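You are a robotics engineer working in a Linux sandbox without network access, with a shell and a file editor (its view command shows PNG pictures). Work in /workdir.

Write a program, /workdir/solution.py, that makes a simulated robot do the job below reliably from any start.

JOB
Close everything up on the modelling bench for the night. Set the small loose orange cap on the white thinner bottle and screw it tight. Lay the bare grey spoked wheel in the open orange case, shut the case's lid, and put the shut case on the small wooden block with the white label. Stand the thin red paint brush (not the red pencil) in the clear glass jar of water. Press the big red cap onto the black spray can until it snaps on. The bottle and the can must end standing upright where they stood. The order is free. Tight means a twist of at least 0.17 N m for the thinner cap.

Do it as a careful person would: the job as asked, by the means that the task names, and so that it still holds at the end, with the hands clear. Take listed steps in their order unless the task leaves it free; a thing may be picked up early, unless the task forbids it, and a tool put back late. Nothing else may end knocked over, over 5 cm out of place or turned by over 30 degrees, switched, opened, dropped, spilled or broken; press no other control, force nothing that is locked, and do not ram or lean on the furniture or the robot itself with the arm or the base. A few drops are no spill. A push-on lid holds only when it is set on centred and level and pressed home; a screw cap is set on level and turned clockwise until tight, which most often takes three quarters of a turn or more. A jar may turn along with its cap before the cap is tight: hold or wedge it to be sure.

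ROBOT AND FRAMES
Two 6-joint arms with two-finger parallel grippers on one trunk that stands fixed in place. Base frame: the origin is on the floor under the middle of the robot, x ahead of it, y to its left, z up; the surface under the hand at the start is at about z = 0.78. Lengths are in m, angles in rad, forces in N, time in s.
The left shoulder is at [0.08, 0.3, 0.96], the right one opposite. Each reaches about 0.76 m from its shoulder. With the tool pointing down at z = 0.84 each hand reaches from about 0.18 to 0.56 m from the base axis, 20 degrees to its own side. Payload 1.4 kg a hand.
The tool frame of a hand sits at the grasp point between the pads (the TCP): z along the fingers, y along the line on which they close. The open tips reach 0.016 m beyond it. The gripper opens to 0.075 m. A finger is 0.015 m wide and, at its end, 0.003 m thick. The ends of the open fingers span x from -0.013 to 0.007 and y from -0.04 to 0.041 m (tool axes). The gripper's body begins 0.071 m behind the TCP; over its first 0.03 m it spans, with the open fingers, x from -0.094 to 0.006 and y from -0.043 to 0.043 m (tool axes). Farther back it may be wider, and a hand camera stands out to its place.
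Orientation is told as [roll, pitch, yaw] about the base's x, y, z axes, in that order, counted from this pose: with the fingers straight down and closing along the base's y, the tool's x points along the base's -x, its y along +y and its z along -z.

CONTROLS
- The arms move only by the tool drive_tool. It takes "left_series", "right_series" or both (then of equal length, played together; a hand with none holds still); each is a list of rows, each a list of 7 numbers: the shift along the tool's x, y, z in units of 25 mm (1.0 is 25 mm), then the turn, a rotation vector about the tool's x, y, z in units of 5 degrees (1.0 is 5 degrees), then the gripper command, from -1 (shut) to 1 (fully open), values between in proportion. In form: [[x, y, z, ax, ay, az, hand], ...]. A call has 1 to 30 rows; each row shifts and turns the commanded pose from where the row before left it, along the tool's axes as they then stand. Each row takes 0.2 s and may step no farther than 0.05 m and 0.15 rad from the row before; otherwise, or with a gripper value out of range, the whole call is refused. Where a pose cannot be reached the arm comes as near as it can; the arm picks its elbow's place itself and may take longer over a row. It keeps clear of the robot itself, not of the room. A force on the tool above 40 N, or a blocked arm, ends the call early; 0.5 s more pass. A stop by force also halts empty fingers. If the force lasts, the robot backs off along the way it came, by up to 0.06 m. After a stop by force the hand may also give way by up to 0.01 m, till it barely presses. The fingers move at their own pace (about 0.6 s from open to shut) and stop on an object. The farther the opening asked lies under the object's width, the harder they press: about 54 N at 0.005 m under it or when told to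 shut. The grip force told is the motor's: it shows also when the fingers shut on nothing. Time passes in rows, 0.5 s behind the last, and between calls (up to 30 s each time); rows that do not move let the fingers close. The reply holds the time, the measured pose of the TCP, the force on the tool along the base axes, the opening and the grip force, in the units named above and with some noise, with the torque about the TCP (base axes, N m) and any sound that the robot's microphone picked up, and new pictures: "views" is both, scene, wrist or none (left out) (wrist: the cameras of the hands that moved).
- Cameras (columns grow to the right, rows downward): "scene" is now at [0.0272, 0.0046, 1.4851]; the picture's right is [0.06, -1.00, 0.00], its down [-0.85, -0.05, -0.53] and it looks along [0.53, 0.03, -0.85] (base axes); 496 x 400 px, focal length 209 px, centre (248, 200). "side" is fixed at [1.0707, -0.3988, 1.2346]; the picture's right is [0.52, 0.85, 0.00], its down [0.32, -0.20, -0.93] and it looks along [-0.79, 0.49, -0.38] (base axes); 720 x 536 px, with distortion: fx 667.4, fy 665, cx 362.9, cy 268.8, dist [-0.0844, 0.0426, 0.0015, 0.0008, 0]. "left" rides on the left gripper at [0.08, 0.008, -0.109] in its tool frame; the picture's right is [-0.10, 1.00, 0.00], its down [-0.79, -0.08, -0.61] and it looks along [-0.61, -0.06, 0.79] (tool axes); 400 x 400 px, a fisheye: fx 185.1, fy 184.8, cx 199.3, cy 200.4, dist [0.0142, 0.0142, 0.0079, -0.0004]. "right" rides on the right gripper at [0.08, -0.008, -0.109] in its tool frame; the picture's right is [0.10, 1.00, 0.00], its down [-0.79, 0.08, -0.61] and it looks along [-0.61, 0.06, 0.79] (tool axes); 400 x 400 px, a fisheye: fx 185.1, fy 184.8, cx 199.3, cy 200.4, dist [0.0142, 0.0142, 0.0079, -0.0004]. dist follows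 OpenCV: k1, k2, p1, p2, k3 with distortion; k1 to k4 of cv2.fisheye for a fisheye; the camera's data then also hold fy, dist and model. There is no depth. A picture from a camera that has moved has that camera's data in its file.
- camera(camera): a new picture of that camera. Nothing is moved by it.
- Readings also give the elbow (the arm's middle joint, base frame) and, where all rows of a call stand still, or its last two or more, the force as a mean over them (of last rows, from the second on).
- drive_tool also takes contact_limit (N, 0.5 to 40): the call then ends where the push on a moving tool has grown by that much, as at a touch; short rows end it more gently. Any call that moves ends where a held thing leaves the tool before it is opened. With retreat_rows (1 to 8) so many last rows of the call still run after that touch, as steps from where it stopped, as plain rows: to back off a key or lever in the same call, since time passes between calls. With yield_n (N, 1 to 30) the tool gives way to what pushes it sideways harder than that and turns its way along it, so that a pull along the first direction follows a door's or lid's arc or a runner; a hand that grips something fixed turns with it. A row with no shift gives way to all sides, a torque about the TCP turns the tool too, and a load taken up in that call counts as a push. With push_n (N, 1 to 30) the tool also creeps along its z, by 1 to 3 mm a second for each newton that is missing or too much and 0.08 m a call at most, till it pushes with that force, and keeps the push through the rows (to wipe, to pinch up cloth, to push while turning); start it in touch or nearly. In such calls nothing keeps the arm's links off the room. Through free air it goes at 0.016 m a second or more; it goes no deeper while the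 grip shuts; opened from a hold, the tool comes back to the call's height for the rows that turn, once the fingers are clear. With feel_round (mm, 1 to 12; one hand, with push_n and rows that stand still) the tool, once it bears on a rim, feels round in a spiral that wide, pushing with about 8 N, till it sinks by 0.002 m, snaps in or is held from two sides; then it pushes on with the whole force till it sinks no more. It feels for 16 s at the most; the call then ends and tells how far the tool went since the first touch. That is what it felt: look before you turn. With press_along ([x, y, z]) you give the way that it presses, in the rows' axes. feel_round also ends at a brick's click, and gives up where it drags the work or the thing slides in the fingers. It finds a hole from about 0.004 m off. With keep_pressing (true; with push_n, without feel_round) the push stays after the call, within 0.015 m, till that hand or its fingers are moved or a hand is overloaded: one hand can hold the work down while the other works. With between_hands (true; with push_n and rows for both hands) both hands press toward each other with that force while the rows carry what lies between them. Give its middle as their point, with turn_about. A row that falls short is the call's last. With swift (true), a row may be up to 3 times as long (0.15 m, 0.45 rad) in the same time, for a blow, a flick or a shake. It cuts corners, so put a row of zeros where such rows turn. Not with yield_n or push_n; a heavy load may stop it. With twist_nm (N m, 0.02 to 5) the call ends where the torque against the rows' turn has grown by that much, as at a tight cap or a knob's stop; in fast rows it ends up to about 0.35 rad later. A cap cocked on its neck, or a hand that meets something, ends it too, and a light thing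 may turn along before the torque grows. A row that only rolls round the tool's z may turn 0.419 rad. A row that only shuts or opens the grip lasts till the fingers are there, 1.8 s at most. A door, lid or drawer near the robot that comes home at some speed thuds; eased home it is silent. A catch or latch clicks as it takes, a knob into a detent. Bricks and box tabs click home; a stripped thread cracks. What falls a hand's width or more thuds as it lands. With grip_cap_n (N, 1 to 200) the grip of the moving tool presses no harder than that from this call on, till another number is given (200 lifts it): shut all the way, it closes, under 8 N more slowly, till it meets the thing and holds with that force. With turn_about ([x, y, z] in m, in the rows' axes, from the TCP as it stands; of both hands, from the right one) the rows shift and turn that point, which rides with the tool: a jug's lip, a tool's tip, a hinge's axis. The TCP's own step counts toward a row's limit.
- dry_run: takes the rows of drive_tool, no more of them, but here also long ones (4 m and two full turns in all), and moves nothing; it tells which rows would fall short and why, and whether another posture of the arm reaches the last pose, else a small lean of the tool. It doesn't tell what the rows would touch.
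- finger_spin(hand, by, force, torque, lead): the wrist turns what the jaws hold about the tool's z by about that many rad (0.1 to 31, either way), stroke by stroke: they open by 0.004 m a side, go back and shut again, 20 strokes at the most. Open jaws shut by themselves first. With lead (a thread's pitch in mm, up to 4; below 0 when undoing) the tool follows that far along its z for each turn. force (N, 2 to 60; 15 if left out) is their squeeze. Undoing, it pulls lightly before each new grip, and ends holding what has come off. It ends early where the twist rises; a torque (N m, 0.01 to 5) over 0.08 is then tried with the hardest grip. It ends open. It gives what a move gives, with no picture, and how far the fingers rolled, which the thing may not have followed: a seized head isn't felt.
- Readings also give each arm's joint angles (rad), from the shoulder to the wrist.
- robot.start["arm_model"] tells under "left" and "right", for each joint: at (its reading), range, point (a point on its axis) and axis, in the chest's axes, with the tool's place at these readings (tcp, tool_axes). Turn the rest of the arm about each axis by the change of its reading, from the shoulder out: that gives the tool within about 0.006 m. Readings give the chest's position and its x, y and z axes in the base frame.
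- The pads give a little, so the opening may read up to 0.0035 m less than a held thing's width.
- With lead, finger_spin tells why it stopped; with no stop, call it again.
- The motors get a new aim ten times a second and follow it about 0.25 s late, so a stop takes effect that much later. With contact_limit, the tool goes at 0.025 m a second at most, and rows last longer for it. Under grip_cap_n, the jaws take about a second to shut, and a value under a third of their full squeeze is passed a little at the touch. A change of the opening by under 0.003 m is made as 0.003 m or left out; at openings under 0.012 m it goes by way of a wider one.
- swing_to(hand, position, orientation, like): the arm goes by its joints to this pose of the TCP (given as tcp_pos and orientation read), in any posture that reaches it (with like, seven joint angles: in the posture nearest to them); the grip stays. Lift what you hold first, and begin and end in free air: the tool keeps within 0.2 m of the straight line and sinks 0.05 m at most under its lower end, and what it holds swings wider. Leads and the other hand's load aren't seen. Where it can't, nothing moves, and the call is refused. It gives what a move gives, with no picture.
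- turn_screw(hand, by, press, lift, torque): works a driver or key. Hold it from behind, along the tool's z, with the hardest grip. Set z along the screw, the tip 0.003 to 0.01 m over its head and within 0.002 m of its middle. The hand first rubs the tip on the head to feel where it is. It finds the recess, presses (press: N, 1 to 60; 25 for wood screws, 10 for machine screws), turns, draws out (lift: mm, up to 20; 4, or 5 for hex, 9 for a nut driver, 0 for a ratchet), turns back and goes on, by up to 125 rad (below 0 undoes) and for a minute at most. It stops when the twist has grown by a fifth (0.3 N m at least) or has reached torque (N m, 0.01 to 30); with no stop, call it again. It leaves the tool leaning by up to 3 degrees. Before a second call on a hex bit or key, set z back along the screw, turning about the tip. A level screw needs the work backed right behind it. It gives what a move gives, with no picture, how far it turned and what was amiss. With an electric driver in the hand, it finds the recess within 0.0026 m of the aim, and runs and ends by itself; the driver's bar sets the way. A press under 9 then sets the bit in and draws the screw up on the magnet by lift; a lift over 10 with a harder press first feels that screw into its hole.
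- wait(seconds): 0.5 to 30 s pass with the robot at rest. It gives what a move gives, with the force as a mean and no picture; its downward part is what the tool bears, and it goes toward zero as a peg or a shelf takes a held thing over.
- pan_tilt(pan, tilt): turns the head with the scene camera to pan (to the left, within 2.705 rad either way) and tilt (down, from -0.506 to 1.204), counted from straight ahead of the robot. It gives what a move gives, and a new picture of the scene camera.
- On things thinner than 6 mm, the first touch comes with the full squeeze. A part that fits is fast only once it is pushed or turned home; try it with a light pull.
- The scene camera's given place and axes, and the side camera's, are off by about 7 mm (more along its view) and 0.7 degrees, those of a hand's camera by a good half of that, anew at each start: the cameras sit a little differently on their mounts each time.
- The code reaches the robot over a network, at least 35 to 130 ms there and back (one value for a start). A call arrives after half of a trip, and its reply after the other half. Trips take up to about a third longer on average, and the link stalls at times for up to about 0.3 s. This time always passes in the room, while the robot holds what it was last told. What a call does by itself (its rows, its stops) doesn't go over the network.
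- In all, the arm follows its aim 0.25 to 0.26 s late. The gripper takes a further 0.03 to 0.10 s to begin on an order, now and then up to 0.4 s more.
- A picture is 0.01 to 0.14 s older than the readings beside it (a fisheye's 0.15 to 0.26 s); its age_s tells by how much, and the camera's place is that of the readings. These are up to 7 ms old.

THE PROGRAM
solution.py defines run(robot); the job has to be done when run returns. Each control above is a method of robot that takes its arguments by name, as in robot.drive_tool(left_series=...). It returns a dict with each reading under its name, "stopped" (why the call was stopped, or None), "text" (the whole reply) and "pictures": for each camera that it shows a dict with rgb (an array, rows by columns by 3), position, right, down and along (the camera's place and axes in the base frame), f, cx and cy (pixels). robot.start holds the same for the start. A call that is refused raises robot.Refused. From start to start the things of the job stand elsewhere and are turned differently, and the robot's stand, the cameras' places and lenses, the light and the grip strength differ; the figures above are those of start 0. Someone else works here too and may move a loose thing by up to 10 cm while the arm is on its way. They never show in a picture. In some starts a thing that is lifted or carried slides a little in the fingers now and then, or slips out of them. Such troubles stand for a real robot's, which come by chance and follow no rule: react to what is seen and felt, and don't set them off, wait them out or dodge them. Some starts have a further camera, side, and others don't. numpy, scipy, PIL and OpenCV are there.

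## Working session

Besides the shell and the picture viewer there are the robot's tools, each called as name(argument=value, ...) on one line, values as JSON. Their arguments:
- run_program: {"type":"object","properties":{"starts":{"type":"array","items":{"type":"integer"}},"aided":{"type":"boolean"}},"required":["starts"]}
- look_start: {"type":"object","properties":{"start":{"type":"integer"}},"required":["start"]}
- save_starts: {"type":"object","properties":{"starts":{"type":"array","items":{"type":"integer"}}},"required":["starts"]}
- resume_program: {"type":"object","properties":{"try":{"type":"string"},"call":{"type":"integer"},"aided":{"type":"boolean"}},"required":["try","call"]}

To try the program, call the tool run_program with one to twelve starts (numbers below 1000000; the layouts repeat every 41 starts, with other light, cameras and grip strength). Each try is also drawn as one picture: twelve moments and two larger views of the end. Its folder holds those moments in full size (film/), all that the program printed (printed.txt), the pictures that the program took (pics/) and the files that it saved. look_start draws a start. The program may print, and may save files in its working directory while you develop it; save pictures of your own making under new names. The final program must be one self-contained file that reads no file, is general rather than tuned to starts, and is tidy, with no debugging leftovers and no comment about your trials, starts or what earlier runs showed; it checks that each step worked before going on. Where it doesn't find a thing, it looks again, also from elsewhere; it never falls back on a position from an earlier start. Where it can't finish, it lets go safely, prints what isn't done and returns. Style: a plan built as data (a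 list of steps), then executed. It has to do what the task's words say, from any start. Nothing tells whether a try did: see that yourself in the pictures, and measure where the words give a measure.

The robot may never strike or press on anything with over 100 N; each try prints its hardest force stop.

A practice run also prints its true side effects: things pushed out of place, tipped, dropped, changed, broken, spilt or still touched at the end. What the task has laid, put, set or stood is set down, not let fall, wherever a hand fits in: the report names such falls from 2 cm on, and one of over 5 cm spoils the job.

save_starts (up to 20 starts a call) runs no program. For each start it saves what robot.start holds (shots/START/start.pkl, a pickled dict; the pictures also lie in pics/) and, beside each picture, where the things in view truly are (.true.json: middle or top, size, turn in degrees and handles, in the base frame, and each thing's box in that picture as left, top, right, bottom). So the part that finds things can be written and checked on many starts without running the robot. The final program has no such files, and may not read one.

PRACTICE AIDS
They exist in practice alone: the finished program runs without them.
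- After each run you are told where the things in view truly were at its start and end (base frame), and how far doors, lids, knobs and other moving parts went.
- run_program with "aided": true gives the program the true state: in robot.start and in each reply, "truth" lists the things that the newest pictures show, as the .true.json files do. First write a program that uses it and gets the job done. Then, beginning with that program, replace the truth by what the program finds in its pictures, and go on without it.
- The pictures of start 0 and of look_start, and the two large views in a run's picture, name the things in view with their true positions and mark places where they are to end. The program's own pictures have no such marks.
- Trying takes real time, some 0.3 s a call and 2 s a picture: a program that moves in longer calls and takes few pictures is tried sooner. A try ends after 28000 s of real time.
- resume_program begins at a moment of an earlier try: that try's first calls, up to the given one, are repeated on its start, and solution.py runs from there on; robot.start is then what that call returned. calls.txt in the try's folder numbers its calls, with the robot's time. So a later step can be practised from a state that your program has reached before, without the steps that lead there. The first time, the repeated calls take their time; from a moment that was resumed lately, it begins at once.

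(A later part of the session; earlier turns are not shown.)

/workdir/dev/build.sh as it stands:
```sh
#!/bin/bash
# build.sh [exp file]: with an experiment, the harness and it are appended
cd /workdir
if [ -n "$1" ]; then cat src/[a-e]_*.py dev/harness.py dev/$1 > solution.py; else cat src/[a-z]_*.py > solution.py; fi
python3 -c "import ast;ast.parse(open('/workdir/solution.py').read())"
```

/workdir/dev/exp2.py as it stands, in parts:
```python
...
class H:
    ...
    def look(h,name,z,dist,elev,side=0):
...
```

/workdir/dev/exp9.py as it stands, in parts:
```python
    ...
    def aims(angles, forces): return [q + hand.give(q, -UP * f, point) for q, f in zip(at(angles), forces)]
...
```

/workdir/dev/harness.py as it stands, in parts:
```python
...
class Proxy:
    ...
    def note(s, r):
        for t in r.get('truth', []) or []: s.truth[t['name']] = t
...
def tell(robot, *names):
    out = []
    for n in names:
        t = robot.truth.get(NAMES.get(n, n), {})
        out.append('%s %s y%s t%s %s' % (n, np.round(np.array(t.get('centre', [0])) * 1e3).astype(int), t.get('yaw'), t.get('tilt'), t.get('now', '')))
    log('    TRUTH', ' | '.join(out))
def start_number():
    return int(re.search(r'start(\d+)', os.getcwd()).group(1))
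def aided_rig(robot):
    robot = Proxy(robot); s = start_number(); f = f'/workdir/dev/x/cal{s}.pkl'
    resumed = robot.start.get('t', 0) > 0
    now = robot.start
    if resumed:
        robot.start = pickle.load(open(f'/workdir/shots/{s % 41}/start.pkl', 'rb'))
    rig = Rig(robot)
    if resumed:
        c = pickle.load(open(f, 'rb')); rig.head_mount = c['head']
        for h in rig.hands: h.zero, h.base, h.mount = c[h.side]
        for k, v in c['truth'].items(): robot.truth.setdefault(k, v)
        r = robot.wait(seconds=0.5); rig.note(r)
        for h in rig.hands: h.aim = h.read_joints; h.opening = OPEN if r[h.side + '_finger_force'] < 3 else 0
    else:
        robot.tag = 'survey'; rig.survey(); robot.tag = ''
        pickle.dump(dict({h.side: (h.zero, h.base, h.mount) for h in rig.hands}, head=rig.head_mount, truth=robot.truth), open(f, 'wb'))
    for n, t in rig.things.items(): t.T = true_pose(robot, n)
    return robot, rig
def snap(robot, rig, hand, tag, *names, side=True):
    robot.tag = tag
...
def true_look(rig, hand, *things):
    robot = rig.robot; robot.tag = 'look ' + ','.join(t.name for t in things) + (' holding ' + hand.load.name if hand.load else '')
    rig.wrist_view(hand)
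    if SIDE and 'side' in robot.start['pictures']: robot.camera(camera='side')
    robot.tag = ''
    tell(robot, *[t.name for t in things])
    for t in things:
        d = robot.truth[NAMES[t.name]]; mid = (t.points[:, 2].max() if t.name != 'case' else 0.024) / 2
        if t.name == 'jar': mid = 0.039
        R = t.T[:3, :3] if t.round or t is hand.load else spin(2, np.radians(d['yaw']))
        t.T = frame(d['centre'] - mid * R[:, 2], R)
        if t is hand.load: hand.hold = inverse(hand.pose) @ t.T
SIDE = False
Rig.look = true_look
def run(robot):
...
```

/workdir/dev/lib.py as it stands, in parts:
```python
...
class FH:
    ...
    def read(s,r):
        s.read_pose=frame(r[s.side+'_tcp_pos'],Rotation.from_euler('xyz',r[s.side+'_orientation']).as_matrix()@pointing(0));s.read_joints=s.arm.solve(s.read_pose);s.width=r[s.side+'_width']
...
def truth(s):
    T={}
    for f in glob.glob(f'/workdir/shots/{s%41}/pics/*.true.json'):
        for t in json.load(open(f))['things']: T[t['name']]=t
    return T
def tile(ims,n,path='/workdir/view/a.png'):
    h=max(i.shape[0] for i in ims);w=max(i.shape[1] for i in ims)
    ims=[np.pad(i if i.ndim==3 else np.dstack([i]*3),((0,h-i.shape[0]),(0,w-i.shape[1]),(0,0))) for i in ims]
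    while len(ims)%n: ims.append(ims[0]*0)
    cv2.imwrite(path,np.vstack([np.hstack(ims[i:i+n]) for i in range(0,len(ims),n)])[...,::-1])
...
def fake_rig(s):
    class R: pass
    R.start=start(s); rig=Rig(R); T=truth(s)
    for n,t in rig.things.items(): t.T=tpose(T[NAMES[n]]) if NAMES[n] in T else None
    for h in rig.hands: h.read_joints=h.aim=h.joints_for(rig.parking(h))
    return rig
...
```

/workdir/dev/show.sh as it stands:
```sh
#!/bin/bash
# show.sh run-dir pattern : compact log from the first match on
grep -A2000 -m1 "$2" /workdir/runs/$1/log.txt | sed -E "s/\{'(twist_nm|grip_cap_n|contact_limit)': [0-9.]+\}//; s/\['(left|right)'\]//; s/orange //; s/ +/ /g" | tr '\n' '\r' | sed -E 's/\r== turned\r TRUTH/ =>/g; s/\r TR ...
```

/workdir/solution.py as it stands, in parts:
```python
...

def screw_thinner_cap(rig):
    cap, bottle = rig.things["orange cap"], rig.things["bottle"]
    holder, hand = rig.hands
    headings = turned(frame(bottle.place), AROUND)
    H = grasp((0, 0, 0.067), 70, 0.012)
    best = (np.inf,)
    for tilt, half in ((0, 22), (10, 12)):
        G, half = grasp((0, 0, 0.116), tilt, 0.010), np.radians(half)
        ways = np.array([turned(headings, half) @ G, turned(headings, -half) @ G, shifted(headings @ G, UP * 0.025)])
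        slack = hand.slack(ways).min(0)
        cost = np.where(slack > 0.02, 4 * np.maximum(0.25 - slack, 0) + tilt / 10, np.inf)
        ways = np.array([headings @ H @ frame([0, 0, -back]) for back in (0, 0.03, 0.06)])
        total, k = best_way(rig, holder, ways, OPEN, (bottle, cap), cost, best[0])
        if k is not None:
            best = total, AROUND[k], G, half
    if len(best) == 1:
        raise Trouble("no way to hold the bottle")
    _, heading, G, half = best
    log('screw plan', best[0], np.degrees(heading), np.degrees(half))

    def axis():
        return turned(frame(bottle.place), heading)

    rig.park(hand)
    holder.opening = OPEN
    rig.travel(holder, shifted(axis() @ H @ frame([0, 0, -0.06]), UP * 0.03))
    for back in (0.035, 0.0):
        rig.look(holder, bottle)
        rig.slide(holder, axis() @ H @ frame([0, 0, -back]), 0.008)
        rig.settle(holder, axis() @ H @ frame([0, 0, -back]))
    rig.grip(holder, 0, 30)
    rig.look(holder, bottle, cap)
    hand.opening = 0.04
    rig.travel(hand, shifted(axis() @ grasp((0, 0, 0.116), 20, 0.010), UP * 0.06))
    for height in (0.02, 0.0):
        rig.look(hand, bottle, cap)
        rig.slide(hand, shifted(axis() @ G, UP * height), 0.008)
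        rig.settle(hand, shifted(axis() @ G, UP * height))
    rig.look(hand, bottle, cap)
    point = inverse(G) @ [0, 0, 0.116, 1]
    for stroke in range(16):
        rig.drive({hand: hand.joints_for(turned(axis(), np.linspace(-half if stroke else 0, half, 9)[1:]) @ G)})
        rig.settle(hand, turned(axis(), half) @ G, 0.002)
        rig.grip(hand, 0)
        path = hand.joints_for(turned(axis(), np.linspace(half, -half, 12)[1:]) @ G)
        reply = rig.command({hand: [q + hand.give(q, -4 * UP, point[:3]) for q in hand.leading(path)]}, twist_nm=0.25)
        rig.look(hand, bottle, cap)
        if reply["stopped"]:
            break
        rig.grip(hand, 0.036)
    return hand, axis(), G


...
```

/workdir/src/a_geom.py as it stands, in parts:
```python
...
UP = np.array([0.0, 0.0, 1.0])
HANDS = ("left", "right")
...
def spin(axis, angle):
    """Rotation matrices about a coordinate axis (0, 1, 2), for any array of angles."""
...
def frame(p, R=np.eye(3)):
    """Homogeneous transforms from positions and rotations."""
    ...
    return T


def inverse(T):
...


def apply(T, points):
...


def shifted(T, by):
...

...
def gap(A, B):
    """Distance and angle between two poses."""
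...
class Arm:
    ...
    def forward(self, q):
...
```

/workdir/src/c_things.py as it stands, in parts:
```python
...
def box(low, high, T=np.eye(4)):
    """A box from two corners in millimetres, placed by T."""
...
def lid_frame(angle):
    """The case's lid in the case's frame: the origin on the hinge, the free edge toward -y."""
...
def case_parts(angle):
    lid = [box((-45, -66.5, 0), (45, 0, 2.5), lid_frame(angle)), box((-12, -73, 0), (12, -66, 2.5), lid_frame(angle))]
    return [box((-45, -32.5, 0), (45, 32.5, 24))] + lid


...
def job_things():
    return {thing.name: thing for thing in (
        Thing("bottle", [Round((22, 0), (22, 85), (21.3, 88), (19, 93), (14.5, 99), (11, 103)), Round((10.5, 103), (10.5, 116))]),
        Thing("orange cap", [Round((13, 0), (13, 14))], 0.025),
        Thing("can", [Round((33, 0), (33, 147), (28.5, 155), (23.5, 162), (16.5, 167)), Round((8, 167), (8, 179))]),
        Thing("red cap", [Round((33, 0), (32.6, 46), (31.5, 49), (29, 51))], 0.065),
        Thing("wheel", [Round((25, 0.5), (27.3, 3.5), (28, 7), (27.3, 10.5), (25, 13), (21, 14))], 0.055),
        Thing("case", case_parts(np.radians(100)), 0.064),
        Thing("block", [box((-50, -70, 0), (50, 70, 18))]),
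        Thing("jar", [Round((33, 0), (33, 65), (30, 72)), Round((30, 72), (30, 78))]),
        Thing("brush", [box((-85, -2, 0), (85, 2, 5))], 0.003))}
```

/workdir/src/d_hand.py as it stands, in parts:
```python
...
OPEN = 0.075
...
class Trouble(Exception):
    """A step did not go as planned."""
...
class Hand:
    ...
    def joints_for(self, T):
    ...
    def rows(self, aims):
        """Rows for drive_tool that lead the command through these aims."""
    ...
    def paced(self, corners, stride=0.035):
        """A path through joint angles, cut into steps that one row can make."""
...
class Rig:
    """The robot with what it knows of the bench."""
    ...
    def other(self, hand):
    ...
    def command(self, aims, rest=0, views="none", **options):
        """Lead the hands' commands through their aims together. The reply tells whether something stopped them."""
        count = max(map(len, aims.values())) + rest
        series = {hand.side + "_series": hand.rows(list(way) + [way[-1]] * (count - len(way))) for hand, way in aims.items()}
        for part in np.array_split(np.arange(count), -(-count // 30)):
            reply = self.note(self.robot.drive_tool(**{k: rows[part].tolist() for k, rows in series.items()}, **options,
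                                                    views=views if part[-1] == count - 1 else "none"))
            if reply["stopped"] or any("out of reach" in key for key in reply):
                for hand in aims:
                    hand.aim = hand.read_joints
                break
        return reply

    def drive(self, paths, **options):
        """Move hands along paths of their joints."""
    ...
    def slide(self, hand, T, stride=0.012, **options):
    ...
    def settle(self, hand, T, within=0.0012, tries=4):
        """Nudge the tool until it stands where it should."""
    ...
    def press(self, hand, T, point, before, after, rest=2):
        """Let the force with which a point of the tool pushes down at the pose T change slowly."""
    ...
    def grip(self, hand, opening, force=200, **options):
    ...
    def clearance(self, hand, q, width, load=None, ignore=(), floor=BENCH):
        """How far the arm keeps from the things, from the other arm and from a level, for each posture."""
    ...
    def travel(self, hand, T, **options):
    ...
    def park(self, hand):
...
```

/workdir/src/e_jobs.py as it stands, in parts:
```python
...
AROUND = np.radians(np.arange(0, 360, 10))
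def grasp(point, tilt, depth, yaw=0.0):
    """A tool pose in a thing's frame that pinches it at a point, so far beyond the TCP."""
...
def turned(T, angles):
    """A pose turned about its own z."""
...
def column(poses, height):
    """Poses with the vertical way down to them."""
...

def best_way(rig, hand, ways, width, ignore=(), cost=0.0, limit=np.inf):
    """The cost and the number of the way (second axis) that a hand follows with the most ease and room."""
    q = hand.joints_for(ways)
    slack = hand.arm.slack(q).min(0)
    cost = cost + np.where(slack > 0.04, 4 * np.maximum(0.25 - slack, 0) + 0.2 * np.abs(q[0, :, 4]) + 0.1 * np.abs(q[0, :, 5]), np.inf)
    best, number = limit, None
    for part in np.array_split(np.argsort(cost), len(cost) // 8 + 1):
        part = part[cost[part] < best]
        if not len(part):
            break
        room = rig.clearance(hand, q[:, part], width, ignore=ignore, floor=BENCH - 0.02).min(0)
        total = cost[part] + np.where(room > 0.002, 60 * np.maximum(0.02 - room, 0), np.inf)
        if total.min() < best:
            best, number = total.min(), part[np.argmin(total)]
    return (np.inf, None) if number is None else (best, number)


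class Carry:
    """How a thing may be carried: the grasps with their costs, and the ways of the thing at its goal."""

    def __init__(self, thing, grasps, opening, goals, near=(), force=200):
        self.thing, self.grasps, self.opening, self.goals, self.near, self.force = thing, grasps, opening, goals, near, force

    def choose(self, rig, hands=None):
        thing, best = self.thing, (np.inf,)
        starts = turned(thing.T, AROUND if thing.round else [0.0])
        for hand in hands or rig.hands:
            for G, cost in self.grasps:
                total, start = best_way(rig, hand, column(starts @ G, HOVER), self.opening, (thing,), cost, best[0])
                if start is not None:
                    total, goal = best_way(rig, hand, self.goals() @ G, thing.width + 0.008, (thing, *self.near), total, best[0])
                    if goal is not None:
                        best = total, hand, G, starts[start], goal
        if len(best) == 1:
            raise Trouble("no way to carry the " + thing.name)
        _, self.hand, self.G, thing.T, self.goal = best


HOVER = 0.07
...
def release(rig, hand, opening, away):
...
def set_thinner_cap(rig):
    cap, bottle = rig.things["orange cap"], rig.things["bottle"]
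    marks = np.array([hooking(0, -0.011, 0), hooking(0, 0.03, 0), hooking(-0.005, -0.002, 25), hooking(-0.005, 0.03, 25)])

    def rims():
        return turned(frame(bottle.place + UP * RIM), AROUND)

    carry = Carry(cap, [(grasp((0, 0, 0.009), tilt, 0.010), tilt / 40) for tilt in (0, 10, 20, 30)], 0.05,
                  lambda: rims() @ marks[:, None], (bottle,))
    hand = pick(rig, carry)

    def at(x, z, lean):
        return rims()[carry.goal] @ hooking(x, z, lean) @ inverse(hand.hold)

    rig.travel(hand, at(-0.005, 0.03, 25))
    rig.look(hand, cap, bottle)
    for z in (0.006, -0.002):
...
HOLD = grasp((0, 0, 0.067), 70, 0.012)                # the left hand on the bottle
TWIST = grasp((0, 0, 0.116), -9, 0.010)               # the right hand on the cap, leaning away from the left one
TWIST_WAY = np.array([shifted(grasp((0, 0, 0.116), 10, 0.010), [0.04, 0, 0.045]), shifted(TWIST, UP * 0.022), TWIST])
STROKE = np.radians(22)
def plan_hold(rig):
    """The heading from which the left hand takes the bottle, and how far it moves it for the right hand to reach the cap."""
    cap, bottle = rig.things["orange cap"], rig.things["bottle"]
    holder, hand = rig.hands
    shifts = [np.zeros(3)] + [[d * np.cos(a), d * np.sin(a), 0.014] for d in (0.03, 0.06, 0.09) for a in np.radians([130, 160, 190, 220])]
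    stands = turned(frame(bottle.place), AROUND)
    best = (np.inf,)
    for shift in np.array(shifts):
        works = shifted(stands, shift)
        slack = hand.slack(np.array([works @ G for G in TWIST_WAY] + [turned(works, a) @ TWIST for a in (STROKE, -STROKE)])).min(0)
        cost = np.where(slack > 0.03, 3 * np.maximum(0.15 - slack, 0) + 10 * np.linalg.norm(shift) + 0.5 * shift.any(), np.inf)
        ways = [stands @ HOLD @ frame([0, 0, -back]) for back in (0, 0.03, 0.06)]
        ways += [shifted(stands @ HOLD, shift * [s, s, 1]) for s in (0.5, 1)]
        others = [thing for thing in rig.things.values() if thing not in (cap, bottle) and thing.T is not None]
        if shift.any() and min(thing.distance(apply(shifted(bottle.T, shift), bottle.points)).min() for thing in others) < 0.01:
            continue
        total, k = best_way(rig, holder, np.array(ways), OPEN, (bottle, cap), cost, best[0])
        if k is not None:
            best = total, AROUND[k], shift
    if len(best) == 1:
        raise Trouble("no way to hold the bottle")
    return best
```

```bash
cd /workdir; python3 - <<'EOF'
p='src/e_jobs.py'; s=open(p).read()
s=s.replace('    return best\n','    return best[1:]\n')
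s=s.replace('def best_way(rig, hand, ways, width, ignore=(), cost=0.0, limit=np.inf):','def best_way(rig, hand, ways, width, ignore=(), cost=0.0, limit=np.inf, load=None):')
s=s.replace('rig.clearance(hand, q[:, part], width, ignore=ignore,','rig.clearance(hand, q[:, part], width, load, ignore,')
s=s.replace('''    def __init__(self, thing, grasps, opening, goals, near=(), force=200):
        self.thing, self.grasps, self.opening, self.goals, self.near, self.force = thing, grasps, opening, goals, near, force
''','''    def __init__(self, thing, grasps, opening, goals, costs=0.0, force=200):
        self.thing, self.grasps, self.opening, self.goals, self.costs, self.force = thing, grasps, opening, goals, costs, force
''')
s=s.replace("self.goals() @ G, thing.width + 0.008, (thing, *self.near), total, best[0])","self.goals() @ G, thing.width + 0.008, (thing,), total + self.costs, best[0])")
s=s.replace("lambda: rims() @ marks[:, None], (bottle,))","lambda: rims() @ marks[:, None])")
s=s.replace("        _, self.hand, self.G, thing.T, self.goal = best\n","        _, self.hand, self.G, thing.T, self.goal = best\n        log('plan', thing.name, '%.2f' % best[0], self.hand.side, 'q', np.degrees(self.hand.joints_for(thing.T @ self.G)).round(), np.degrees(self.hand.joints_for(self.goals()[0, self.goal] @ self.G)).round())\n")
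s+='''

def screw_thinner_cap(rig):
    cap, bottle = rig.things["orange cap"], rig.things["bottle"]
    holder, hand = rig.hands
    heading, shift = plan_hold(rig)
    log('screw plan', np.degrees(heading), shift)

    def held(back=0.0):
        return turned(frame(bottle.place), heading) @ HOLD @ frame([0, 0, -back])

    rig.park(hand)
    holder.opening = OPEN
    rig.travel(holder, shifted(held(0.06), UP * 0.03))
    for back in (0.035, 0.0):
        rig.look(holder, bottle)
        rig.slide(holder, held(back), 0.008)
        rig.settle(holder, held(back))
    rig.grip(holder, 0, 30)
    home = holder.pose
    if shift.any():
        rig.slide(holder, shifted(home, shift * UP), 0.004)
        rig.slide(holder, shifted(home, shift), 0.008)
        rig.settle(holder, shifted(home, shift), 0.002)
    rig.look(holder, bottle, cap)

    def axis(angle=0.0):
        return turned(frame(cap.place - UP * 0.107), heading + angle)

    hand.opening = 0.04
    rig.travel(hand, axis() @ TWIST_WAY[0])
    for G in TWIST_WAY[1:]:
        rig.look(hand, bottle, cap)
        rig.slide(hand, axis() @ G, 0.008)
        rig.settle(hand, axis() @ G)
    rig.look(hand, bottle, cap)
    for stroke in range(16):
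        rig.drive({hand: hand.joints_for(axis(np.linspace(-STROKE if stroke else 0, STROKE, 8)[1:]) @ TWIST)})
        rig.settle(hand, axis(STROKE) @ TWIST, 0.002)
        rig.grip(hand, 0)
        reply = rig.drive({hand: hand.joints_for(axis(np.linspace(STROKE, -STROKE, 12)[1:]) @ TWIST)}, twist_nm=0.25)
        rig.robot.camera(camera='right'); tell(rig.robot, 'orange cap', 'bottle')
        if reply["stopped"]:
            break
        rig.grip(hand, 0.036)
    if BEYOND:
      for more in range(3):
        rig.grip(hand, 0.036)
        now = np.arctan2(*(inverse(axis()) @ hand.pose @ inverse(TWIST))[[1, 0], 0])
        rig.drive({hand: hand.joints_for(axis(np.linspace(now, STROKE, 8)[1:]) @ TWIST)})
        rig.settle(hand, axis(STROKE) @ TWIST, 0.002)
        rig.grip(hand, 0)
        for a in np.linspace(STROKE, -STROKE, 6)[1:]:
            rig.drive({hand: hand.joints_for(axis(a + np.array([0.08, 0])) @ TWIST)}, rest=3)
            log('   lag %.2f' % np.degrees(hand.aim[5] - hand.read_joints[5]), 'left M', holder.torque)
            rig.robot.camera(camera='right'); tell(rig.robot, 'orange cap', 'bottle')
    rig.grip(hand, 0.04)
    rig.slide(hand, shifted(hand.pose, UP * 0.022), 0.008)
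    rig.slide(hand, axis() @ TWIST_WAY[0])
    rig.park(hand)
    if shift.any():
        rig.slide(holder, shifted(home, shift * UP), 0.008)
        rig.slide(holder, home, 0.004)
    rig.settle(holder, home)
    rig.grip(holder, OPEN)
    rig.slide(holder, shifted(home @ frame([0, 0, -0.06]), UP * 0.01), 0.008)
    rig.look(holder, bottle, cap)


# ---------------------------------------------------------------- the wheel and its case

def set_down(rig, hand, goal, others, heights):
    """Lower the load to its goal, lining it up with the other things at each of some heights."""
    def tool(height):
        return shifted(goal(), UP * height) @ inverse(hand.hold)

    rig.travel(hand, tool(heights[0]))
    rig.look(hand, hand.load, *others)
    for height in heights[1:]:
        rig.slide(hand, tool(height), 0.008)
        for _ in range(3):
            rig.settle(hand, tool(height))
            rig.look(hand, hand.load, *others)
            if gap(hand.pose, tool(height))[0] < 0.0015:
                break
    rig.slide(hand, tool(-0.002), 0.004, rest=1)


def lay_wheel(rig):
    wheel, case = rig.things["wheel"], rig.things["case"]
    angles = np.radians([side + off for side in (90, -90) for off in range(-15, 16, 5)])

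    def beds():
        return turned(shifted(case.T, UP * 0.002), angles)

    carry = Carry(wheel, [(grasp((0, 0, 0.009), tilt, 0.011), abs(tilt) / 100) for tilt in (-10, 0, 10, 20, 30, 40)], OPEN,
                  lambda: column(beds(), 0.09))
    hand = pick(rig, carry)
    set_down(rig, hand, lambda: beds()[carry.goal], [case], (0.09, 0.03))
    rig.look(hand, wheel, case)
    release(rig, hand, wheel.width + 0.009, UP * 0.07)
    rig.look(hand, wheel, case)


def shut_case(rig):
    case = rig.things["case"]
    arc = [lid_frame(a) @ [0, -0.056, 0.0035, 1] for a in np.radians(np.linspace(100, 4, 17))]
    points = np.array([arc[0] + [0, 0.022, 0.05, 0], arc[0] + [0, 0.022, 0, 0], *arc])[:, :3]
    tools = np.array([grasp((0, 0, 0), tilt, 0.016, yaw) for tilt in (0, 15, 30) for yaw in AROUND])
    best = (np.inf,)
    for hand in rig.hands:
        ways = case.T @ frame(points)[:, None] @ tools
        slack = hand.slack(ways).min(0)
        room = rig.clearance(hand, hand.joints_for(ways[1]), 0.0)
        cost = np.where((slack > 0.04) & (room > 0.006), 40 * np.maximum(0.014 - room, 0), np.inf)
        total, k = best_way(rig, hand, ways[[0, 1, 6, 12, -1]], 0.0, (case, rig.things["wheel"]), cost, best[0])
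        if k is not None:
            best = total, hand, tools[k]
    if len(best) == 1:
        raise Trouble("no way to the case's lid")
    _, hand, G = best
    log('lid plan', best[0], hand.side, np.degrees(hand.joints_for(case.T @ G)).round(), 'heading', np.degrees(np.arctan2(-G[1, 0], -G[0, 0])))
    rig.park(rig.other(hand))
    hand.opening = 0.0
    rig.travel(hand, case.T @ frame(points[0]) @ G)
    rig.look(hand, case)
    rig.slide(hand, case.T @ frame(points[1]) @ G, 0.008)
    for part in np.array_split(points[2:], 3):
        rig.drive({hand: hand.paced(hand.joints_for(case.T @ frame(part) @ G), 0.012)})
        rig.look(hand, case); tell(rig.robot, 'parts case lid')
    T = case.T @ frame([0, -0.025, 0.0265]) @ G
    rig.slide(hand, T, 0.004)
    for force in (5, 10, 15, 20):
        rig.press(hand, T, np.array([-0.003, 0, 0.016]), force - 5, force)
        rig.look(hand, case); tell(rig.robot, 'parts case lid')
    rig.press(hand, T, np.array([-0.003, 0, 0.016]), 20, 0)
    rig.slide(hand, shifted(T, UP * 0.06))
    case.parts = case_parts(0.0)
    rig.things["wheel"].T = None
    rig.look(hand, case); tell(rig.robot, 'parts case lid')


def put_case(rig):
    case, block = rig.things["case"], rig.things["block"]

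    def tops():
        return turned(shifted(block.T, UP * 0.018), AROUND)

    choices = [(grasp((x, 0, 0.012), tilt, 0.009, yaw), abs(tilt) / 100) for x in (-0.028, 0.028) for yaw in (0, np.pi) for tilt in (0, 10, 20, 30, 45)]
    carry = Carry(case, choices, OPEN, lambda: column(tops(), 0.05), np.abs(np.sin(2 * AROUND)) + 0.2 * np.abs(np.cos(AROUND)))
    hand = pick(rig, carry)
    set_down(rig, hand, lambda: tops()[carry.goal], [block], (0.05,))
    release(rig, hand, OPEN, UP * 0.06)
    rig.look(hand, case, block)


# ---------------------------------------------------------------- the spray can

def cap_can(rig):
    cap, can = rig.things["red cap"], rig.things["can"]

    def seats():
        return turned(frame(can.place + UP * 0.14), AROUND)

    carry = Carry(cap, [(grasp((0, 0, 0.033), tilt, 0.008), abs(tilt - 35) / 60) for tilt in (15, 25, 35, 45, 55)], OPEN,
                  lambda: column(seats(), 0.06))
    hand = pick(rig, carry)
    set_down(rig, hand, lambda: shifted(seats()[carry.goal], UP * 0.01), [can], (0.05, 0.02))
    rig.look(hand, cap, can)
    T = seats()[carry.goal] @ inverse(hand.hold)
    point = apply(hand.hold, np.array([[0, 0, 0.03]]))[0]
    rig.slide(hand, T, 0.003, rest=1)
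    rig.look(hand, cap, can)
    for force in (5, 10, 15, 20, 25, 30):
        rig.press(hand, T, point, force - 5, force)
        rig.look(hand, cap, can)
    rig.press(hand, T, point, 30, 0)
    release(rig, hand, OPEN, UP * 0.05)
    rig.look(hand, cap, can)


# ---------------------------------------------------------------- the brush

def stand_brush(rig):
    brush, jar = rig.things["brush"], rig.things["jar"]
    leans = np.radians([0, 10, 20, 28])

    def stands():
        """The brush with its bristles on the jar's floor, leaning toward any heading."""
        poses = [frame([-0.04 * np.tan(lean), 0, 0.005], spin(2, np.pi) @ spin(1, np.pi / 2 - lean)) @ frame([-0.085, 0, -0.0025]) for lean in leans]
        return (turned(frame(jar.place), AROUND)[:, None] @ poses).reshape(-1, 4, 4)

    def goals():
        return np.array([stands() @ frame([-out, 0, 0]) for out in (0, 0.05, 0.105)])

    choices = [(grasp((x, 0, 0.0045), tilt, 0.013, np.pi), abs(tilt) / 40 + 5 * abs(x + 0.04)) for x in (-0.055, -0.04, -0.025) for tilt in (-15, 0, 15)]
    carry = Carry(brush, choices, 0.03, goals, np.tile(np.abs(leans - 0.33), len(AROUND)))
    hand = pick(rig, carry)
    rig.travel(hand, goals()[-1, carry.goal] @ inverse(hand.hold))
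    rig.look(hand, brush, jar)
    rig.slide(hand, goals()[0, carry.goal] @ inverse(hand.hold), 0.008)
    rig.look(hand, brush, jar)
    rig.grip(hand, 0.03)
    hand.load = None
    rig.look(hand, brush, jar)
    rig.slide(hand, hand.pose @ frame([0, 0, -0.06]))
    rig.look(hand, brush, jar)
'''
open(p,'w').write(s)
p='src/c_things.py'; s=open(p).read()
s=s.replace('''    return [box((-45, -32.5, 0), (45, 32.5, 24))] + lid''','''    walls = [box((x - 1.5, -32.5, 0), (x + 1.5, 32.5, 24)) for x in (-43.5, 43.5)]
    walls += [box((-45, y - 1.5, 0), (45, y + 1.5, 24)) for y in (-31, 31)]
    return walls + lid''')
open(p,'w').write(s)
p='dev/harness.py'; s=open(p).read()
s=s.replace("SIDE = False\n","SIDE = False; BEYOND = False\n")
s=s.replace("        R = t.T[:3, :3] if t.round or t is hand.load else spin(2, np.radians(d['yaw']))","        R = t.T[:3, :3] if t.round or t is hand.load or d['tilt'] > 10 else spin(2, np.radians(d['yaw']))")
s+='''def jobs(rig, *steps):
    for f in steps:
        log('=====', f.__name__)
        try: f(rig)
        except Trouble as e:
            log('TROUBLE', e); print(f.__name__, e)
            for h in rig.hands:
                if h.load: return
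'''
open(p,'w').write(s)
EOF
cat > dev/t17.py <<'EOF'
exec(open('/workdir/dev/lib.py').read())
class Stop(Exception): pass
out=[]
def log(*a): out.append(' '.join(str(x) for x in a))
def pick(rig,carry): carry.choose(rig); raise Stop
def halt(*a,**k): raise Stop
Rig.park=halt
t0=time.time()
for s in range(0,40):
    rig=fake_rig(s); th=rig.things; o=[]
    for f in (set_thinner_cap,lay_wheel,shut_case,put_case,cap_can,stand_brush):
        out.clear()
        try: f(rig)
        except Stop: w=out[-1].split(); k=[i for i,x in enumerate(w) if x in HANDS][0]; o.append('%s%.1f'%(w[k][0],float(w[k-1])))
        except Trouble: o.append('NONE')
        if f is set_thinner_cap: th['orange cap'].T=shifted(th['bottle'].T,UP*0.108)
        if f is lay_wheel: th['wheel'].T=None
        if f is shut_case: th['case'].parts=case_parts(0)
        if f is put_case: th['case'].T=shifted(th['block'].T,UP*0.018)
        if f is cap_can: th['red cap'].T=shifted(th['can'].T,UP*0.135)
    print(s,*o,end='\n' if s%3==2 else ' || ',flush=True)
print(time.time()-t0)
EOF
python3 dev/t17.py
```

```text
0 r1.2 r1.2 r0.1 l1.6 l0.5 l0.4 || 1 r1.2 r1.2 r0.2 r1.1 l1.1 l0.2 || 2 r1.7 r1.4 l0.2 l1.5 l0.5 l1.0
3 r1.7 r1.4 l0.1 r1.6 l0.6 l0.4 || 4 r1.3 l1.5 r0.0 l1.2 l0.8 l0.4 || 5 r0.8 r1.4 l0.1 r1.7 l0.5 l0.1
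6 r1.1 NONE l0.7 r2.7 l0.5 l0.2 || 7 r1.3 r1.2 l0.2 l1.3 l0.6 NONE || 8 r1.9 r1.2 r0.1 r1.9 l0.9 NONE
9 r1.1 r1.3 l0.1 r1.4 l0.8 l0.2 || 10 r1.1 r1.3 l0.2 r1.8 l0.8 l0.2 || 11 r1.2 r1.1 r0.2 r1.6 l0.5 l0.2
12 r1.1 r1.4 r0.1 l1.5 l1.1 NONE || 13 r1.6 l1.3 l0.2 r1.8 l0.5 l1.2 || 14 r0.8 r1.1 l0.2 l1.7 l0.8 l0.3
15 r1.0 r1.2 l0.1 l1.1 l0.6 l0.8 || 16 r0.9 l1.4 l0.1 r1.2 l0.9 l0.7 || 17 r1.1 r1.1 l0.1 l1.3 l0.8 l0.3Traceback (most recent call last):
  File "/workdir/dev/t17.py", line 13, in <module>
    try: f(rig)
         ~^^^^^
  File "SRC", line 856, in set_thinner_cap
  File "/workdir/dev/t17.py", line 5, in pick
    def pick(rig,carry): carry.choose(rig); raise Stop
                         ~~~~~~~~~~~~^^^^^
  File "SRC", line 783, in choose
  File "SRC", line 750, in turned
ValueError: matmul: Input operand 0 does not have enough dimensions (has 0, gufunc core with signature (n?,k),(k,m?)->(n?,m?) requires 1)
```

```bash
cd /workdir; cat > dev/exp13.py <<'EOF'
def main(robot):
    global SIDE, BEYOND
    robot, rig = aided_rig(robot)
    BEYOND = start_number() == 0
    jobs(rig, set_thinner_cap, lay_wheel, shut_case, put_case, cap_can, stand_brush, screw_thinner_cap)
EOF
dev/build.sh exp13.py
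```

```text
(no output)
```

run_program(starts=[0,36], aided=true)

```text
start 0: the program ran to its end; ended at 237 s after 143 calls; force stops 0; side effects: primer/cap is still touched; primer/cap does not stay where it was left; picture: runs/018_start0/film.png
truly, at the start (base frame, m): thinner bottle middle [0.43, -0.235, 0.838], turned -108.0 degrees; grey spoked wheel middle [0.316, -0.145, 0.787], turned 50.0 degrees; parts case top [0.351, -0.018, 0.782], turned 118.0 degrees; parts case lid middle [0.314, -0.037, 0.839], turned to 100.0 degrees (shut 0.0, open 115.0); orange parts case middle [0.351, -0.018, 0.792], turned 118.0 degrees; wooden display base middle [0.512, -0.01, 0.789], turned 168.0 degrees; red paint brush middle [0.327, 0.291, 0.783], turned 131.0 degrees; rinsing jar middle [0.679, 0.144, 0.822], turned -11.0 degrees; spray can middle [0.538, 0.139, 0.869], turned 18.0 degrees; thinner cap middle [0.51, -0.22, 0.787], turned -90.0 degrees; lid middle [0.55, 0.26, 0.806], turned -90.0 degrees; timer dial middle [0.625, -0.335, 0.828], turned to 0.0 degrees (shut 0.0, open 355.0); kitchen timer middle [0.625, -0.335, 0.797], turned -90.0 degrees; steel parts dish middle [0.645, -0.455, 0.801], turned -90.0 degrees; black computer mouse middle [0.68, -0.219, 0.801], turned -87.0 degrees; left mouse button middle [0.703, -0.2, 0.81], turned to -0.0 degrees (shut 0.0, open 2.0)
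truly, at the end (base frame, m): thinner bottle middle [0.431, -0.235, 0.838], turned -108.0 degrees; grey spoked wheel middle [0.515, -0.012, 0.806], turned 88.0 degrees; parts case top [0.514, -0.01, 0.799], turned 78.0 degrees; parts case lid middle [0.515, -0.011, 0.822], turned to -0.0 degrees (shut 0.0, open 115.0); orange parts case middle [0.514, -0.011, 0.809], turned 78.0 degrees; wooden display base middle [0.512, -0.01, 0.789], turned 168.0 degrees; red paint brush middle [0.424, 0.324, 0.782], turned 124.0 degrees; rinsing jar middle [0.679, 0.144, 0.822], turned -11.0 degrees; spray can middle [0.538, 0.139, 0.869], turned 18.0 degrees; lid middle [0.458, 0.281, 0.822], turned -139.0 degrees; instruction sheet middle [0.41, -0.62, 0.78], its own corners [[0.317, -0.775, 0.78], [0.524, -0.76, 0.78], [0.503, -0.465, 0.78], [0.296, -0.48, 0.781]], 100% lying open; narrow sprue middle [0.748, 0.257, 0.787], turned -90.0 degrees; wooden stirrer middle [0.607, 0.605, 0.781], turned -88.0 degrees; yellow paint brush middle [0.642, 0.591, 0.782], turned -96.0 degrees; grey model engine middle [0.774, 0.065, 0.796], turned -88.0 degrees; black rubber tyre middle [0.836, 0.172, 0.79]
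truly, parts that move: parts case lid turns from 0 (shut) to 115 (open) degrees: 100 at the start, -0.1 to 100 on the way, -0 at the end; timer dial turns from 0 (shut) to 355 (open) degrees: 0 at the start, 0 to 0 on the way, 0 at the end; left mouse button turns from 0 (shut) to 2 (open) degrees: -0 at the start, -0 to -0 on the way, -0 at the end; right mouse button turns from 0 (shut) to 2 (open) degrees: -0 at the start, -0 to -0 on the way, -0 at the end; tweezer leg turns from 0 (shut) to 6 (open) degrees: -0 at the start, -0 to -0 on the way, -0 at the end
cap_can the red cap is not between the fingers
stand_brush the brush is not between the fingers
crash

start 36: the program ran to its end; ended at 246 s after 154 calls; force stops 0; side effects: primer/cap is still touched; picture: runs/018_start36/film.png
truly, at the start (base frame, m): thinner bottle middle [0.539, -0.21, 0.838], turned -143.0 degrees; grey spoked wheel middle [0.429, -0.3, 0.787], turned 134.0 degrees; parts case top [0.323, -0.072, 0.782], turned 27.0 degrees; parts case lid middle [0.304, -0.035, 0.839], turned to 100.0 degrees (shut 0.0, open 115.0); orange parts case middle [0.323, -0.072, 0.792], turned 27.0 degrees; wooden display base middle [0.556, -0.088, 0.789], turned -95.0 degrees; red paint brush middle [0.317, 0.123, 0.783], turned -119.0 degrees; rinsing jar middle [0.66, 0.15, 0.822], turned -90.0 degrees; spray can middle [0.46, 0.23, 0.869], turned -178.0 degrees; thinner cap middle [0.51, -0.27, 0.787], turned -90.0 degrees; timer dial middle [0.625, -0.385, 0.828], turned to 0.0 degrees (shut 0.0, open 355.0); kitchen timer middle [0.625, -0.385, 0.797], turned -90.0 degrees; lid middle [0.55, 0.21, 0.806], turned -90.0 degrees; black computer mouse middle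 [0.68, -0.269, 0.801], turned -87.0 degrees; right mouse button middle [0.706, -0.285, 0.81], turned to -0.0 degrees (shut 0.0, open 2.0); left mouse button middle [0.703, -0.25, 0.81], turned to -0.0 degrees (shut 0.0, open 2.0)
truly, at the end (base frame, m): thinner bottle middle [0.544, -0.206, 0.838], turned -142.0 degrees; grey spoked wheel middle [0.556, -0.088, 0.806], turned 53.0 degrees; parts case top [0.555, -0.089, 0.799], turned -5.0 degrees; parts case lid middle [0.556, -0.091, 0.822], turned to -0.0 degrees (shut 0.0, open 115.0); orange parts case middle [0.555, -0.089, 0.809], turned -5.0 degrees; wooden display base middle [0.556, -0.088, 0.789], turned -95.0 degrees; red paint brush middle [0.339, 0.119, 0.782], turned -120.0 degrees; rinsing jar middle [0.66, 0.15, 0.822], turned -90.0 degrees; spray can middle [0.462, 0.229, 0.869], turned 176.0 degrees; lid middle [0.351, 0.135, 0.81], turned -45.0 degrees; instruction sheet middle [0.41, -0.67, 0.78], its own corners [[0.317, -0.825, 0.78], [0.524, -0.81, 0.78], [0.503, -0.515, 0.78], [0.296, -0.53, 0.781]], 100% lying open; thinner cap middle [0.544, -0.206, 0.895], turned -140.0 degrees; narrow sprue middle [0.748, 0.207, 0.787], turned -90.0 degrees; tweezer leg middle [0.587, -0.709, 0.784], turned to -0.0 degrees (shut 0.0, open 6.0); grey model engine middle [0.774, 0.015, 0.796], turned -88.0 degrees
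truly, parts that move: parts case lid turns from 0 (shut) to 115 (open) degrees: 100 at the start, -0.1 to 100 on the way, -0 at the end; timer dial turns from 0 (shut) to 355 (open) degrees: 0 at the start, 0 to 0 on the way, 0 at the end; right mouse button turns from 0 (shut) to 2 (open) degrees: -0 at the start, -0 to -0 on the way, -0 at the end; left mouse button turns from 0 (shut) to 2 (open) degrees: -0 at the start, -0 to -0 on the way, -0 at the end; tweezer leg turns from 0 (shut) to 6 (open) degrees: -0 at the start, -0 to -0 on the way, -0 at the end; scroll wheel turns from 0 (shut) to 360 (open) degrees: 0 at the start, 0 to 0 on the way, 0 at the end
cap_can the red cap is not between the fingers
stand_brush the brush is not between the fingers
crash
```

```bash
cd /workdir; dev/show.sh 018_start0 "== shut_case" 14 420 | sed -E 's/p\[[^]]*\] //; s/M\[[^]]*\] //; s/TRUTH//'; grep -B3 "TROUBLE" runs/018_start0/log.txt | cut -c1-200; grep -B1 "TROUBLE" runs/018_start36/log.txt | cut -c1-200;  grep -A14 CRASH runs/018_start0/log.txt | tail -4 | cut -c1-150; grep -A14 CRASH runs/018_start36/log.txt | tail -4| cut -c1-150
```

```text
===== shut_case
lid plan 0.10246199911269542 right [ 46. 26. 122. 5. 9. 18.] heading -90.00000000000001
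 #60 t116.3 r n7 F[5. 4. 1.] w0.0 g41 
 #61 t117.2 r n2 F[3. 3. 1.] w0.0 g42  => case [351 -18 792] y117.0 t0 
 #62 t119.2 r n7 F[-1. -0. 3.] w0.0 g42 
 #63 t121.2 r n7 F[-4. -2. -0.] w0.0 g41 
 #64 t122.2 r n2 F[-3. -2. -0.] w0.0 g41  => case [351 -18 792] y117.0 t0  => parts case lid [331 -28 838] yNone tNone 69.5
 #65 t123.9 r n6 F[-3. -3. 2.] w0.0 g41 
 #66 t125.0 r n2 F[-3. -2. 0.] w0.0 g41  => case [351 -18 792] y117.0 t0  => parts case lid [346 -21 826] yNone tNone 35.1
 #67 t126.6 r n5 F[2. 2. 2.] w0.0 g42 
 #68 t127.6 r n2 F[-1. 1. 2.] w0.0 g41  => case [351 -18 792] y117.0 t0  => parts case lid [352 -17 807] yNone tNone 2.2
 #69 t128.6 r n2 F[-5. -3. 2.] w0.0 g42 {'heard': 'thud'} 
 #70 t129.9 r n4 F[1. 1. 8.] w0.0 g42 
 #71 t130.9 r n2 F[1. 1. 8.] w0.0 g42  => case [354 -16 792] y118.0 t0  => parts case lid [355 -15 806] yNone tNone -0.0
  #106 t187.8  l n2 p[543.7 261.7 817.5] F[-1. -0.  1.] M[0.   0.   0.01] w75.0 g0    ['left']
    TRUTH red cap [550 260 806] y-90.0 t0 
  #107 t189.2  l n3 p[543.9 262.  817.6] F[-2. -0.  1.] M[0.03 0.06 0.06] w55.8 g51 {'grip_cap_n': 200}   
TROUBLE the red cap is not between the fingers
--
  #141 t235.9  l n2 p[453.3 281.3 832.8] F[-3.  0. 28.] M[-0.03 -0.78 -0.12] w55.7 g50    ['left']
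    TRUTH brush [423 324 782] y124.0 t33 
  #142 t237.1  l n3 p[454.  281.2 832.8] F[-3.  0. 28.] M[-0.72  0.8   0.15] w55.7 g50 {'grip_cap_n': 200}   
TROUBLE the brush is not between the fingers
  #118 t202.5  l n3 p[543.6 208.  820.3] F[ 0. -0.  2.] M[-0.01  0.    0.  ] w55.4 g54 {'grip_cap_n': 200}   
TROUBLE the red cap is not between the fingers
--
  #153 t246.3  l n3 p[347.7 132.3 822.6] F[-2. -1. 20.] M[-0.03  0.2   0.05] w55.4 g53 {'grip_cap_n': 200}   
TROUBLE the brush is not between the fingers
           ~~~~~~~~~~~~^^
Refused: row 1 steps farther than a row can; nothing moved
           ~~~~~~~~~~~~^^
Refused: row 1 steps farther than a row can; nothing moved
```

```bash
cd /workdir; grep -h heard runs/018_start*/log.txt | cut -c1-160;  dev/show.sh 018_start36 "== shut_case" 19 420 | sed -E 's/p\[[^ ]+ +[^ ]+ +/z[/; s/M\[[^]]*\] //; s/TRUTH//; s/yNone tNone//; s/parts case//' | tail -12; dev/show.sh 018_start0 "== put_case" 24 420 | sed -E 's/M\[[^]]*\] //; s/TRUTH//' | grep -v "n2 .*g[0-9]* $"
```

```text
  #69 t128.6  r n2 p[365.8 -14.4 823.5] F[-5. -3.  2.] M[-0.03 -0.01 -0.04] w0.0 g42   {'heard': 'thud'} 
  #72 t133.6  r n4 p[325.4 -82.  824.1] F[1. 1. 5.] M[-0.08  0.02 -0.04] w0.0 g44   {'heard': 'thud'} 
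 #67 t127.6 r n6 z[860.8] F[1. 0. 0.] w0.0 g44 
 #68 t128.6 r n2 z[860.6] F[1. 2. 1.] w0.0 g44  => case [323 -72 792] y27.0 t0  =>  lid [320 -67 825]  34.6
 #69 t130.2 r n5 z[831.8] F[-1. -0. 2.] w0.0 g44 
 #70 t131.2 r n2 z[831.9] F[-0. 0. 2.] w0.0 g44  => case [323 -72 792] y27.0 t0  =>  lid [323 -73 810]  6.7
 #71 t132.2 r n2 z[826.7] F[-0. 0. 3.] w0.0 g44 
 #72 t133.6 r n4 z[824.1] F[1. 1. 5.] w0.0 g44 {'heard': 'thud'} 
 #73 t134.6 r n2 z[824.1] F[1. 2. 4.] w0.0 g44  => case [323 -72 792] y27.0 t0  =>  lid [324 -73 806]  -0.0
 #74 t135.9 r n4 z[823.2] F[-1. -0. 8.] w0.0 g44 
 #75 t137.0 r n2 z[823.2] F[-2. -1. 8.] w0.0 g44  => case [323 -72 792] y27.0 t0  =>  lid [323 -73 806]  -0.0
 #76 t138.4 r n4 z[822.3] F[-1. 0. 13.] w0.0 g44 
 #77 t139.4 r n2 z[822.3] F[-1. 0. 13.] w0.0 g43  => case [323 -72 792] y27.0 t0  =>  lid [323 -74 805]  -0.0
 #78 t140.8 r n4 z[821.2] F[ 0. 1. 17.] w0.0 g43 
===== put_case
plan case 1.71 right q [ 32. 37. 98. 43. -30. -84.] [ 25. 50. 72. 40. -24. -47.]
 #81 t146.6 r n16 p[370.8 -51.7 869.8] F[-7. -2. 1.] w74.6 g0 
 #82 t147.5 r n2 p[370.6 -51.7 869.7] F[-5. -2. -0.] w74.6 g0  => case [355 -15 792] y118.0 t0 
 #83 t149.1 r n5 p[371.5 -51.3 833.3] F[1. 0. 1.] w74.6 g0 
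 #86 t152.0 r n2 p[371.6 -51.4 831.8] F[1. 1. 0.] w74.6 g0  => case [355 -15 792] y118.0 t0 
 #87 t153.6 r n5 p[370.5 -50.2 799.5] F[-2. -1. 2.] w74.6 g0 
 #88 t154.6 r n2 p[370.5 -50.3 799.5] F[-0. -0. 1.] w74.6 g0  => case [355 -15 792] y118.0 t0 
 #89 t155.9 r n3 p[370.1 -49.8 799.5] F[-1. -1. 2.] w64.3 g54 
 #90 t157.3 r n4 p[369.1 -51.2 811.3] F[-0. -1. -3.] w64.3 g54 
 #91 t158.2 r n2 p[369.2 -51.1 811.4] F[ 0. -0. -3.] w64.3 g54  => case [353 -16 803] y118.0 t1 
 #92 t159.6 r n4 p[368.5 -51.4 847.6] F[ 2. 0. -3.] w64.3 g54 
 #93 t161.6 r n7 p[504.1 -48.1 866.9] F[-13. -4. -1.] w64.3 g54 
 #94 t162.6 r n2 p[504.4 -47.8 867.1] F[-7. -3. -1.] w64.3 g54  => case [512 -8 860] y78.0 t0 | block [512 -10 789] y168.0 t0 
 #95 t166.2 r n15 p[505.6 -49.6 816.5] F[1. 0. 2.] w64.3 g54 
 #96 t167.5 r n3 p[505.5 -49.1 815.9] F[-1. -1. 1.] w75.0 g0 
 #97 t169.8 r n8 p[506. -49.7 869.4] F[ 0. 0. -3.] w75.0 g0 
 #98 t170.7 r n2 p[506. -49.6 869.5] F[ 0. 1. -2.] w75.0 g0  => case [514 -11 809] y78.0 t1 | block [512 -10 789] y168.0 t0 
===== cap_can
plan red cap 0.54 left q [-5. 36. 99. 11. -2. -6.] [-18. 29. 77. 41. 2. -1.]
 #99 t176.9 r n27 p[ 252.7 -575.4 1020.7] F[-4. 6. -4.] w75.0 g0 
 #100 t180.7 l n16 p[543.9 258.6 887.4] F[-2. 0. 2.] w75.0 g0 
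```

```bash
cd /workdir; python3 - <<'EOF'
p='src/d_hand.py'; s=open(p).read()
old=s[s.index("        count = max(map(len, aims.values())) + rest"):s.index("        for part in np.array_split(np.arange(count)")]
new='''        count = max(map(len, aims.values())) + rest
        ways = {hand: np.array([hand.aim, *way] + [way[-1]] * (count - len(way))) for hand, way in aims.items()}
        poses = [hand.arm.forward(way) for hand, way in ways.items()]
        cuts = np.max([[int(max(d / 0.042, a / 0.135)) + 1 for d, a in map(gap, T, T[1:])] for T in poses], 0)
        series = {hand.side + "_series": hand.rows(np.vstack([np.linspace(a, b, n + 1)[1:] for a, b, n in zip(way, way[1:], cuts)]))
                  for hand, way in ways.items()}
        count = cuts.sum()
'''
s=s.replace(old,new)
open(p,'w').write(s)
p='dev/harness.py'; s=open(p).read()
s=s.replace("        r = robot.wait(seconds=0.5); rig.note(r)\n","        r = robot.pan_tilt(pan=0.0, tilt=1.0); rig.note(r)\n")
s=s.replace("    return robot, rig\n","""    if robot.truth['parts case lid']['now'] < 5: rig.things['case'].parts = case_parts(0.0); rig.things['wheel'].T = None
    return robot, rig
""")
open(p,'w').write(s)
p='src/e_jobs.py'; s=open(p).read()
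s=s.replace("lambda: column(seats(), 0.06))","lambda: column(seats(), 0.06), force=20)")
open(p,'w').write(s)
p='src/c_things.py'; s=open(p).read()
s=s.replace('(31.5, 49), (29, 51))], 0.065)','(31.5, 49), (29, 51))], 0.062)')
open(p,'w').write(s)
EOF
cat > dev/exp13.py <<'EOF'
def main(robot):
    global SIDE, BEYOND
    robot, rig = aided_rig(robot)
    BEYOND = start_number() == 0; SIDE = BEYOND
    jobs(rig, cap_can, stand_brush); SIDE = False
    jobs(rig, screw_thinner_cap)
EOF
dev/build.sh exp13.py; grep -B2 "== cap_can" runs/018_start36/log.txt | cut -c1-30
```

```text
  #106 t179.0  r n2 p[516.9 -7
    TRUTH case [555 -89 809] y
===== cap_can
```

resume_program(try="018_start0", call=98, aided=true)

```text
start 0: the program ran to its end; ended at 422 s after 205 calls; force stops 0; side effects: primer tipped; primer on the floor; primer/cap on the floor; primer was pushed out of place; picture: runs/019_start0/film.png
truly, at the start (base frame, m): thinner bottle middle [0.43, -0.235, 0.838], turned -108.0 degrees; grey spoked wheel middle [0.316, -0.145, 0.787], turned 50.0 degrees; parts case top [0.351, -0.018, 0.782], turned 118.0 degrees; parts case lid middle [0.314, -0.037, 0.839], turned to 100.0 degrees (shut 0.0, open 115.0); orange parts case middle [0.351, -0.018, 0.792], turned 118.0 degrees; wooden display base middle [0.512, -0.01, 0.789], turned 168.0 degrees; red paint brush middle [0.327, 0.291, 0.783], turned 131.0 degrees; rinsing jar middle [0.679, 0.144, 0.822], turned -11.0 degrees; spray can middle [0.538, 0.139, 0.869], turned 18.0 degrees; thinner cap middle [0.51, -0.22, 0.787], turned -90.0 degrees; lid middle [0.55, 0.26, 0.806], turned -90.0 degrees; timer dial middle [0.625, -0.335, 0.828], turned to 0.0 degrees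 (shut 0.0, open 355.0); kitchen timer middle [0.625, -0.335, 0.797], turned -90.0 degrees; steel parts dish middle [0.645, -0.455, 0.801], turned -90.0 degrees; black computer mouse middle [0.68, -0.219, 0.801], turned -87.0 degrees; left mouse button middle [0.703, -0.2, 0.81], turned to -0.0 degrees (shut 0.0, open 2.0)
truly, at the end (base frame, m): thinner bottle middle [0.446, -0.256, 0.838], turned -166.0 degrees; parts case top [0.526, -0.027, 0.798], turned 71.0 degrees; parts case lid middle [0.527, -0.028, 0.822], turned to -0.0 degrees (shut 0.0, open 115.0); orange parts case middle [0.526, -0.027, 0.808], turned 71.0 degrees; wooden display base middle [0.512, -0.01, 0.789], turned 168.0 degrees; red paint brush middle [0.327, 0.291, 0.783], turned 131.0 degrees; rinsing jar middle [0.679, 0.144, 0.822], turned -11.0 degrees; spray can middle [-0.585, 1.515, 0.033], turned -107.0 degrees; thinner cap middle [0.446, -0.256, 0.892], turned -28.0 degrees; timer dial middle [0.625, -0.335, 0.828], turned to 0.0 degrees (shut 0.0, open 355.0); instruction sheet middle [0.41, -0.62, 0.78], its own corners [[0.317, -0.775, 0.78], [0.524, -0.76, 0.78], [0.503, -0.465, 0.78], [0.296, -0.48, 0.781]], 100% lying open; kitchen timer middle [0.625, -0.335, 0.797], turned -90.0 degrees; black computer mouse middle [0.68, -0.219, 0.801], turned -87.0 degrees; left mouse button middle [0.703, -0.2, 0.81], turned to -0.0 degrees (shut 0.0, open 2.0); right mouse button middle [0.706, -0.235, 0.81], turned to -0.0 degrees (shut 0.0, open 2.0); steel parts dish middle [0.645, -0.455, 0.801], turned -90.0 degrees
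truly, parts that move: parts case lid turns from 0 (shut) to 115 (open) degrees: 100 at the start, -0.1 to 100 on the way, -0 at the end; timer dial turns from 0 (shut) to 355 (open) degrees: 0 at the start, 0 to 0 on the way, 0 at the end; left mouse button turns from 0 (shut) to 2 (open) degrees: -0 at the start, -0 to -0 on the way, -0 at the end; tweezer leg turns from 0 (shut) to 6 (open) degrees: -0 at the start, -0 to -0 on the way, -0 at the end; nipper handle turns from 0 (shut) to 18 (open) degrees: -0 at the start, -0 to -0 on the way, -0 at the end; right mouse button turns from 0 (shut) to 2 (open) degrees: -0 at the start, -0 to -0 on the way, -0 at the end
stand_brush the left arm does not reach there
```

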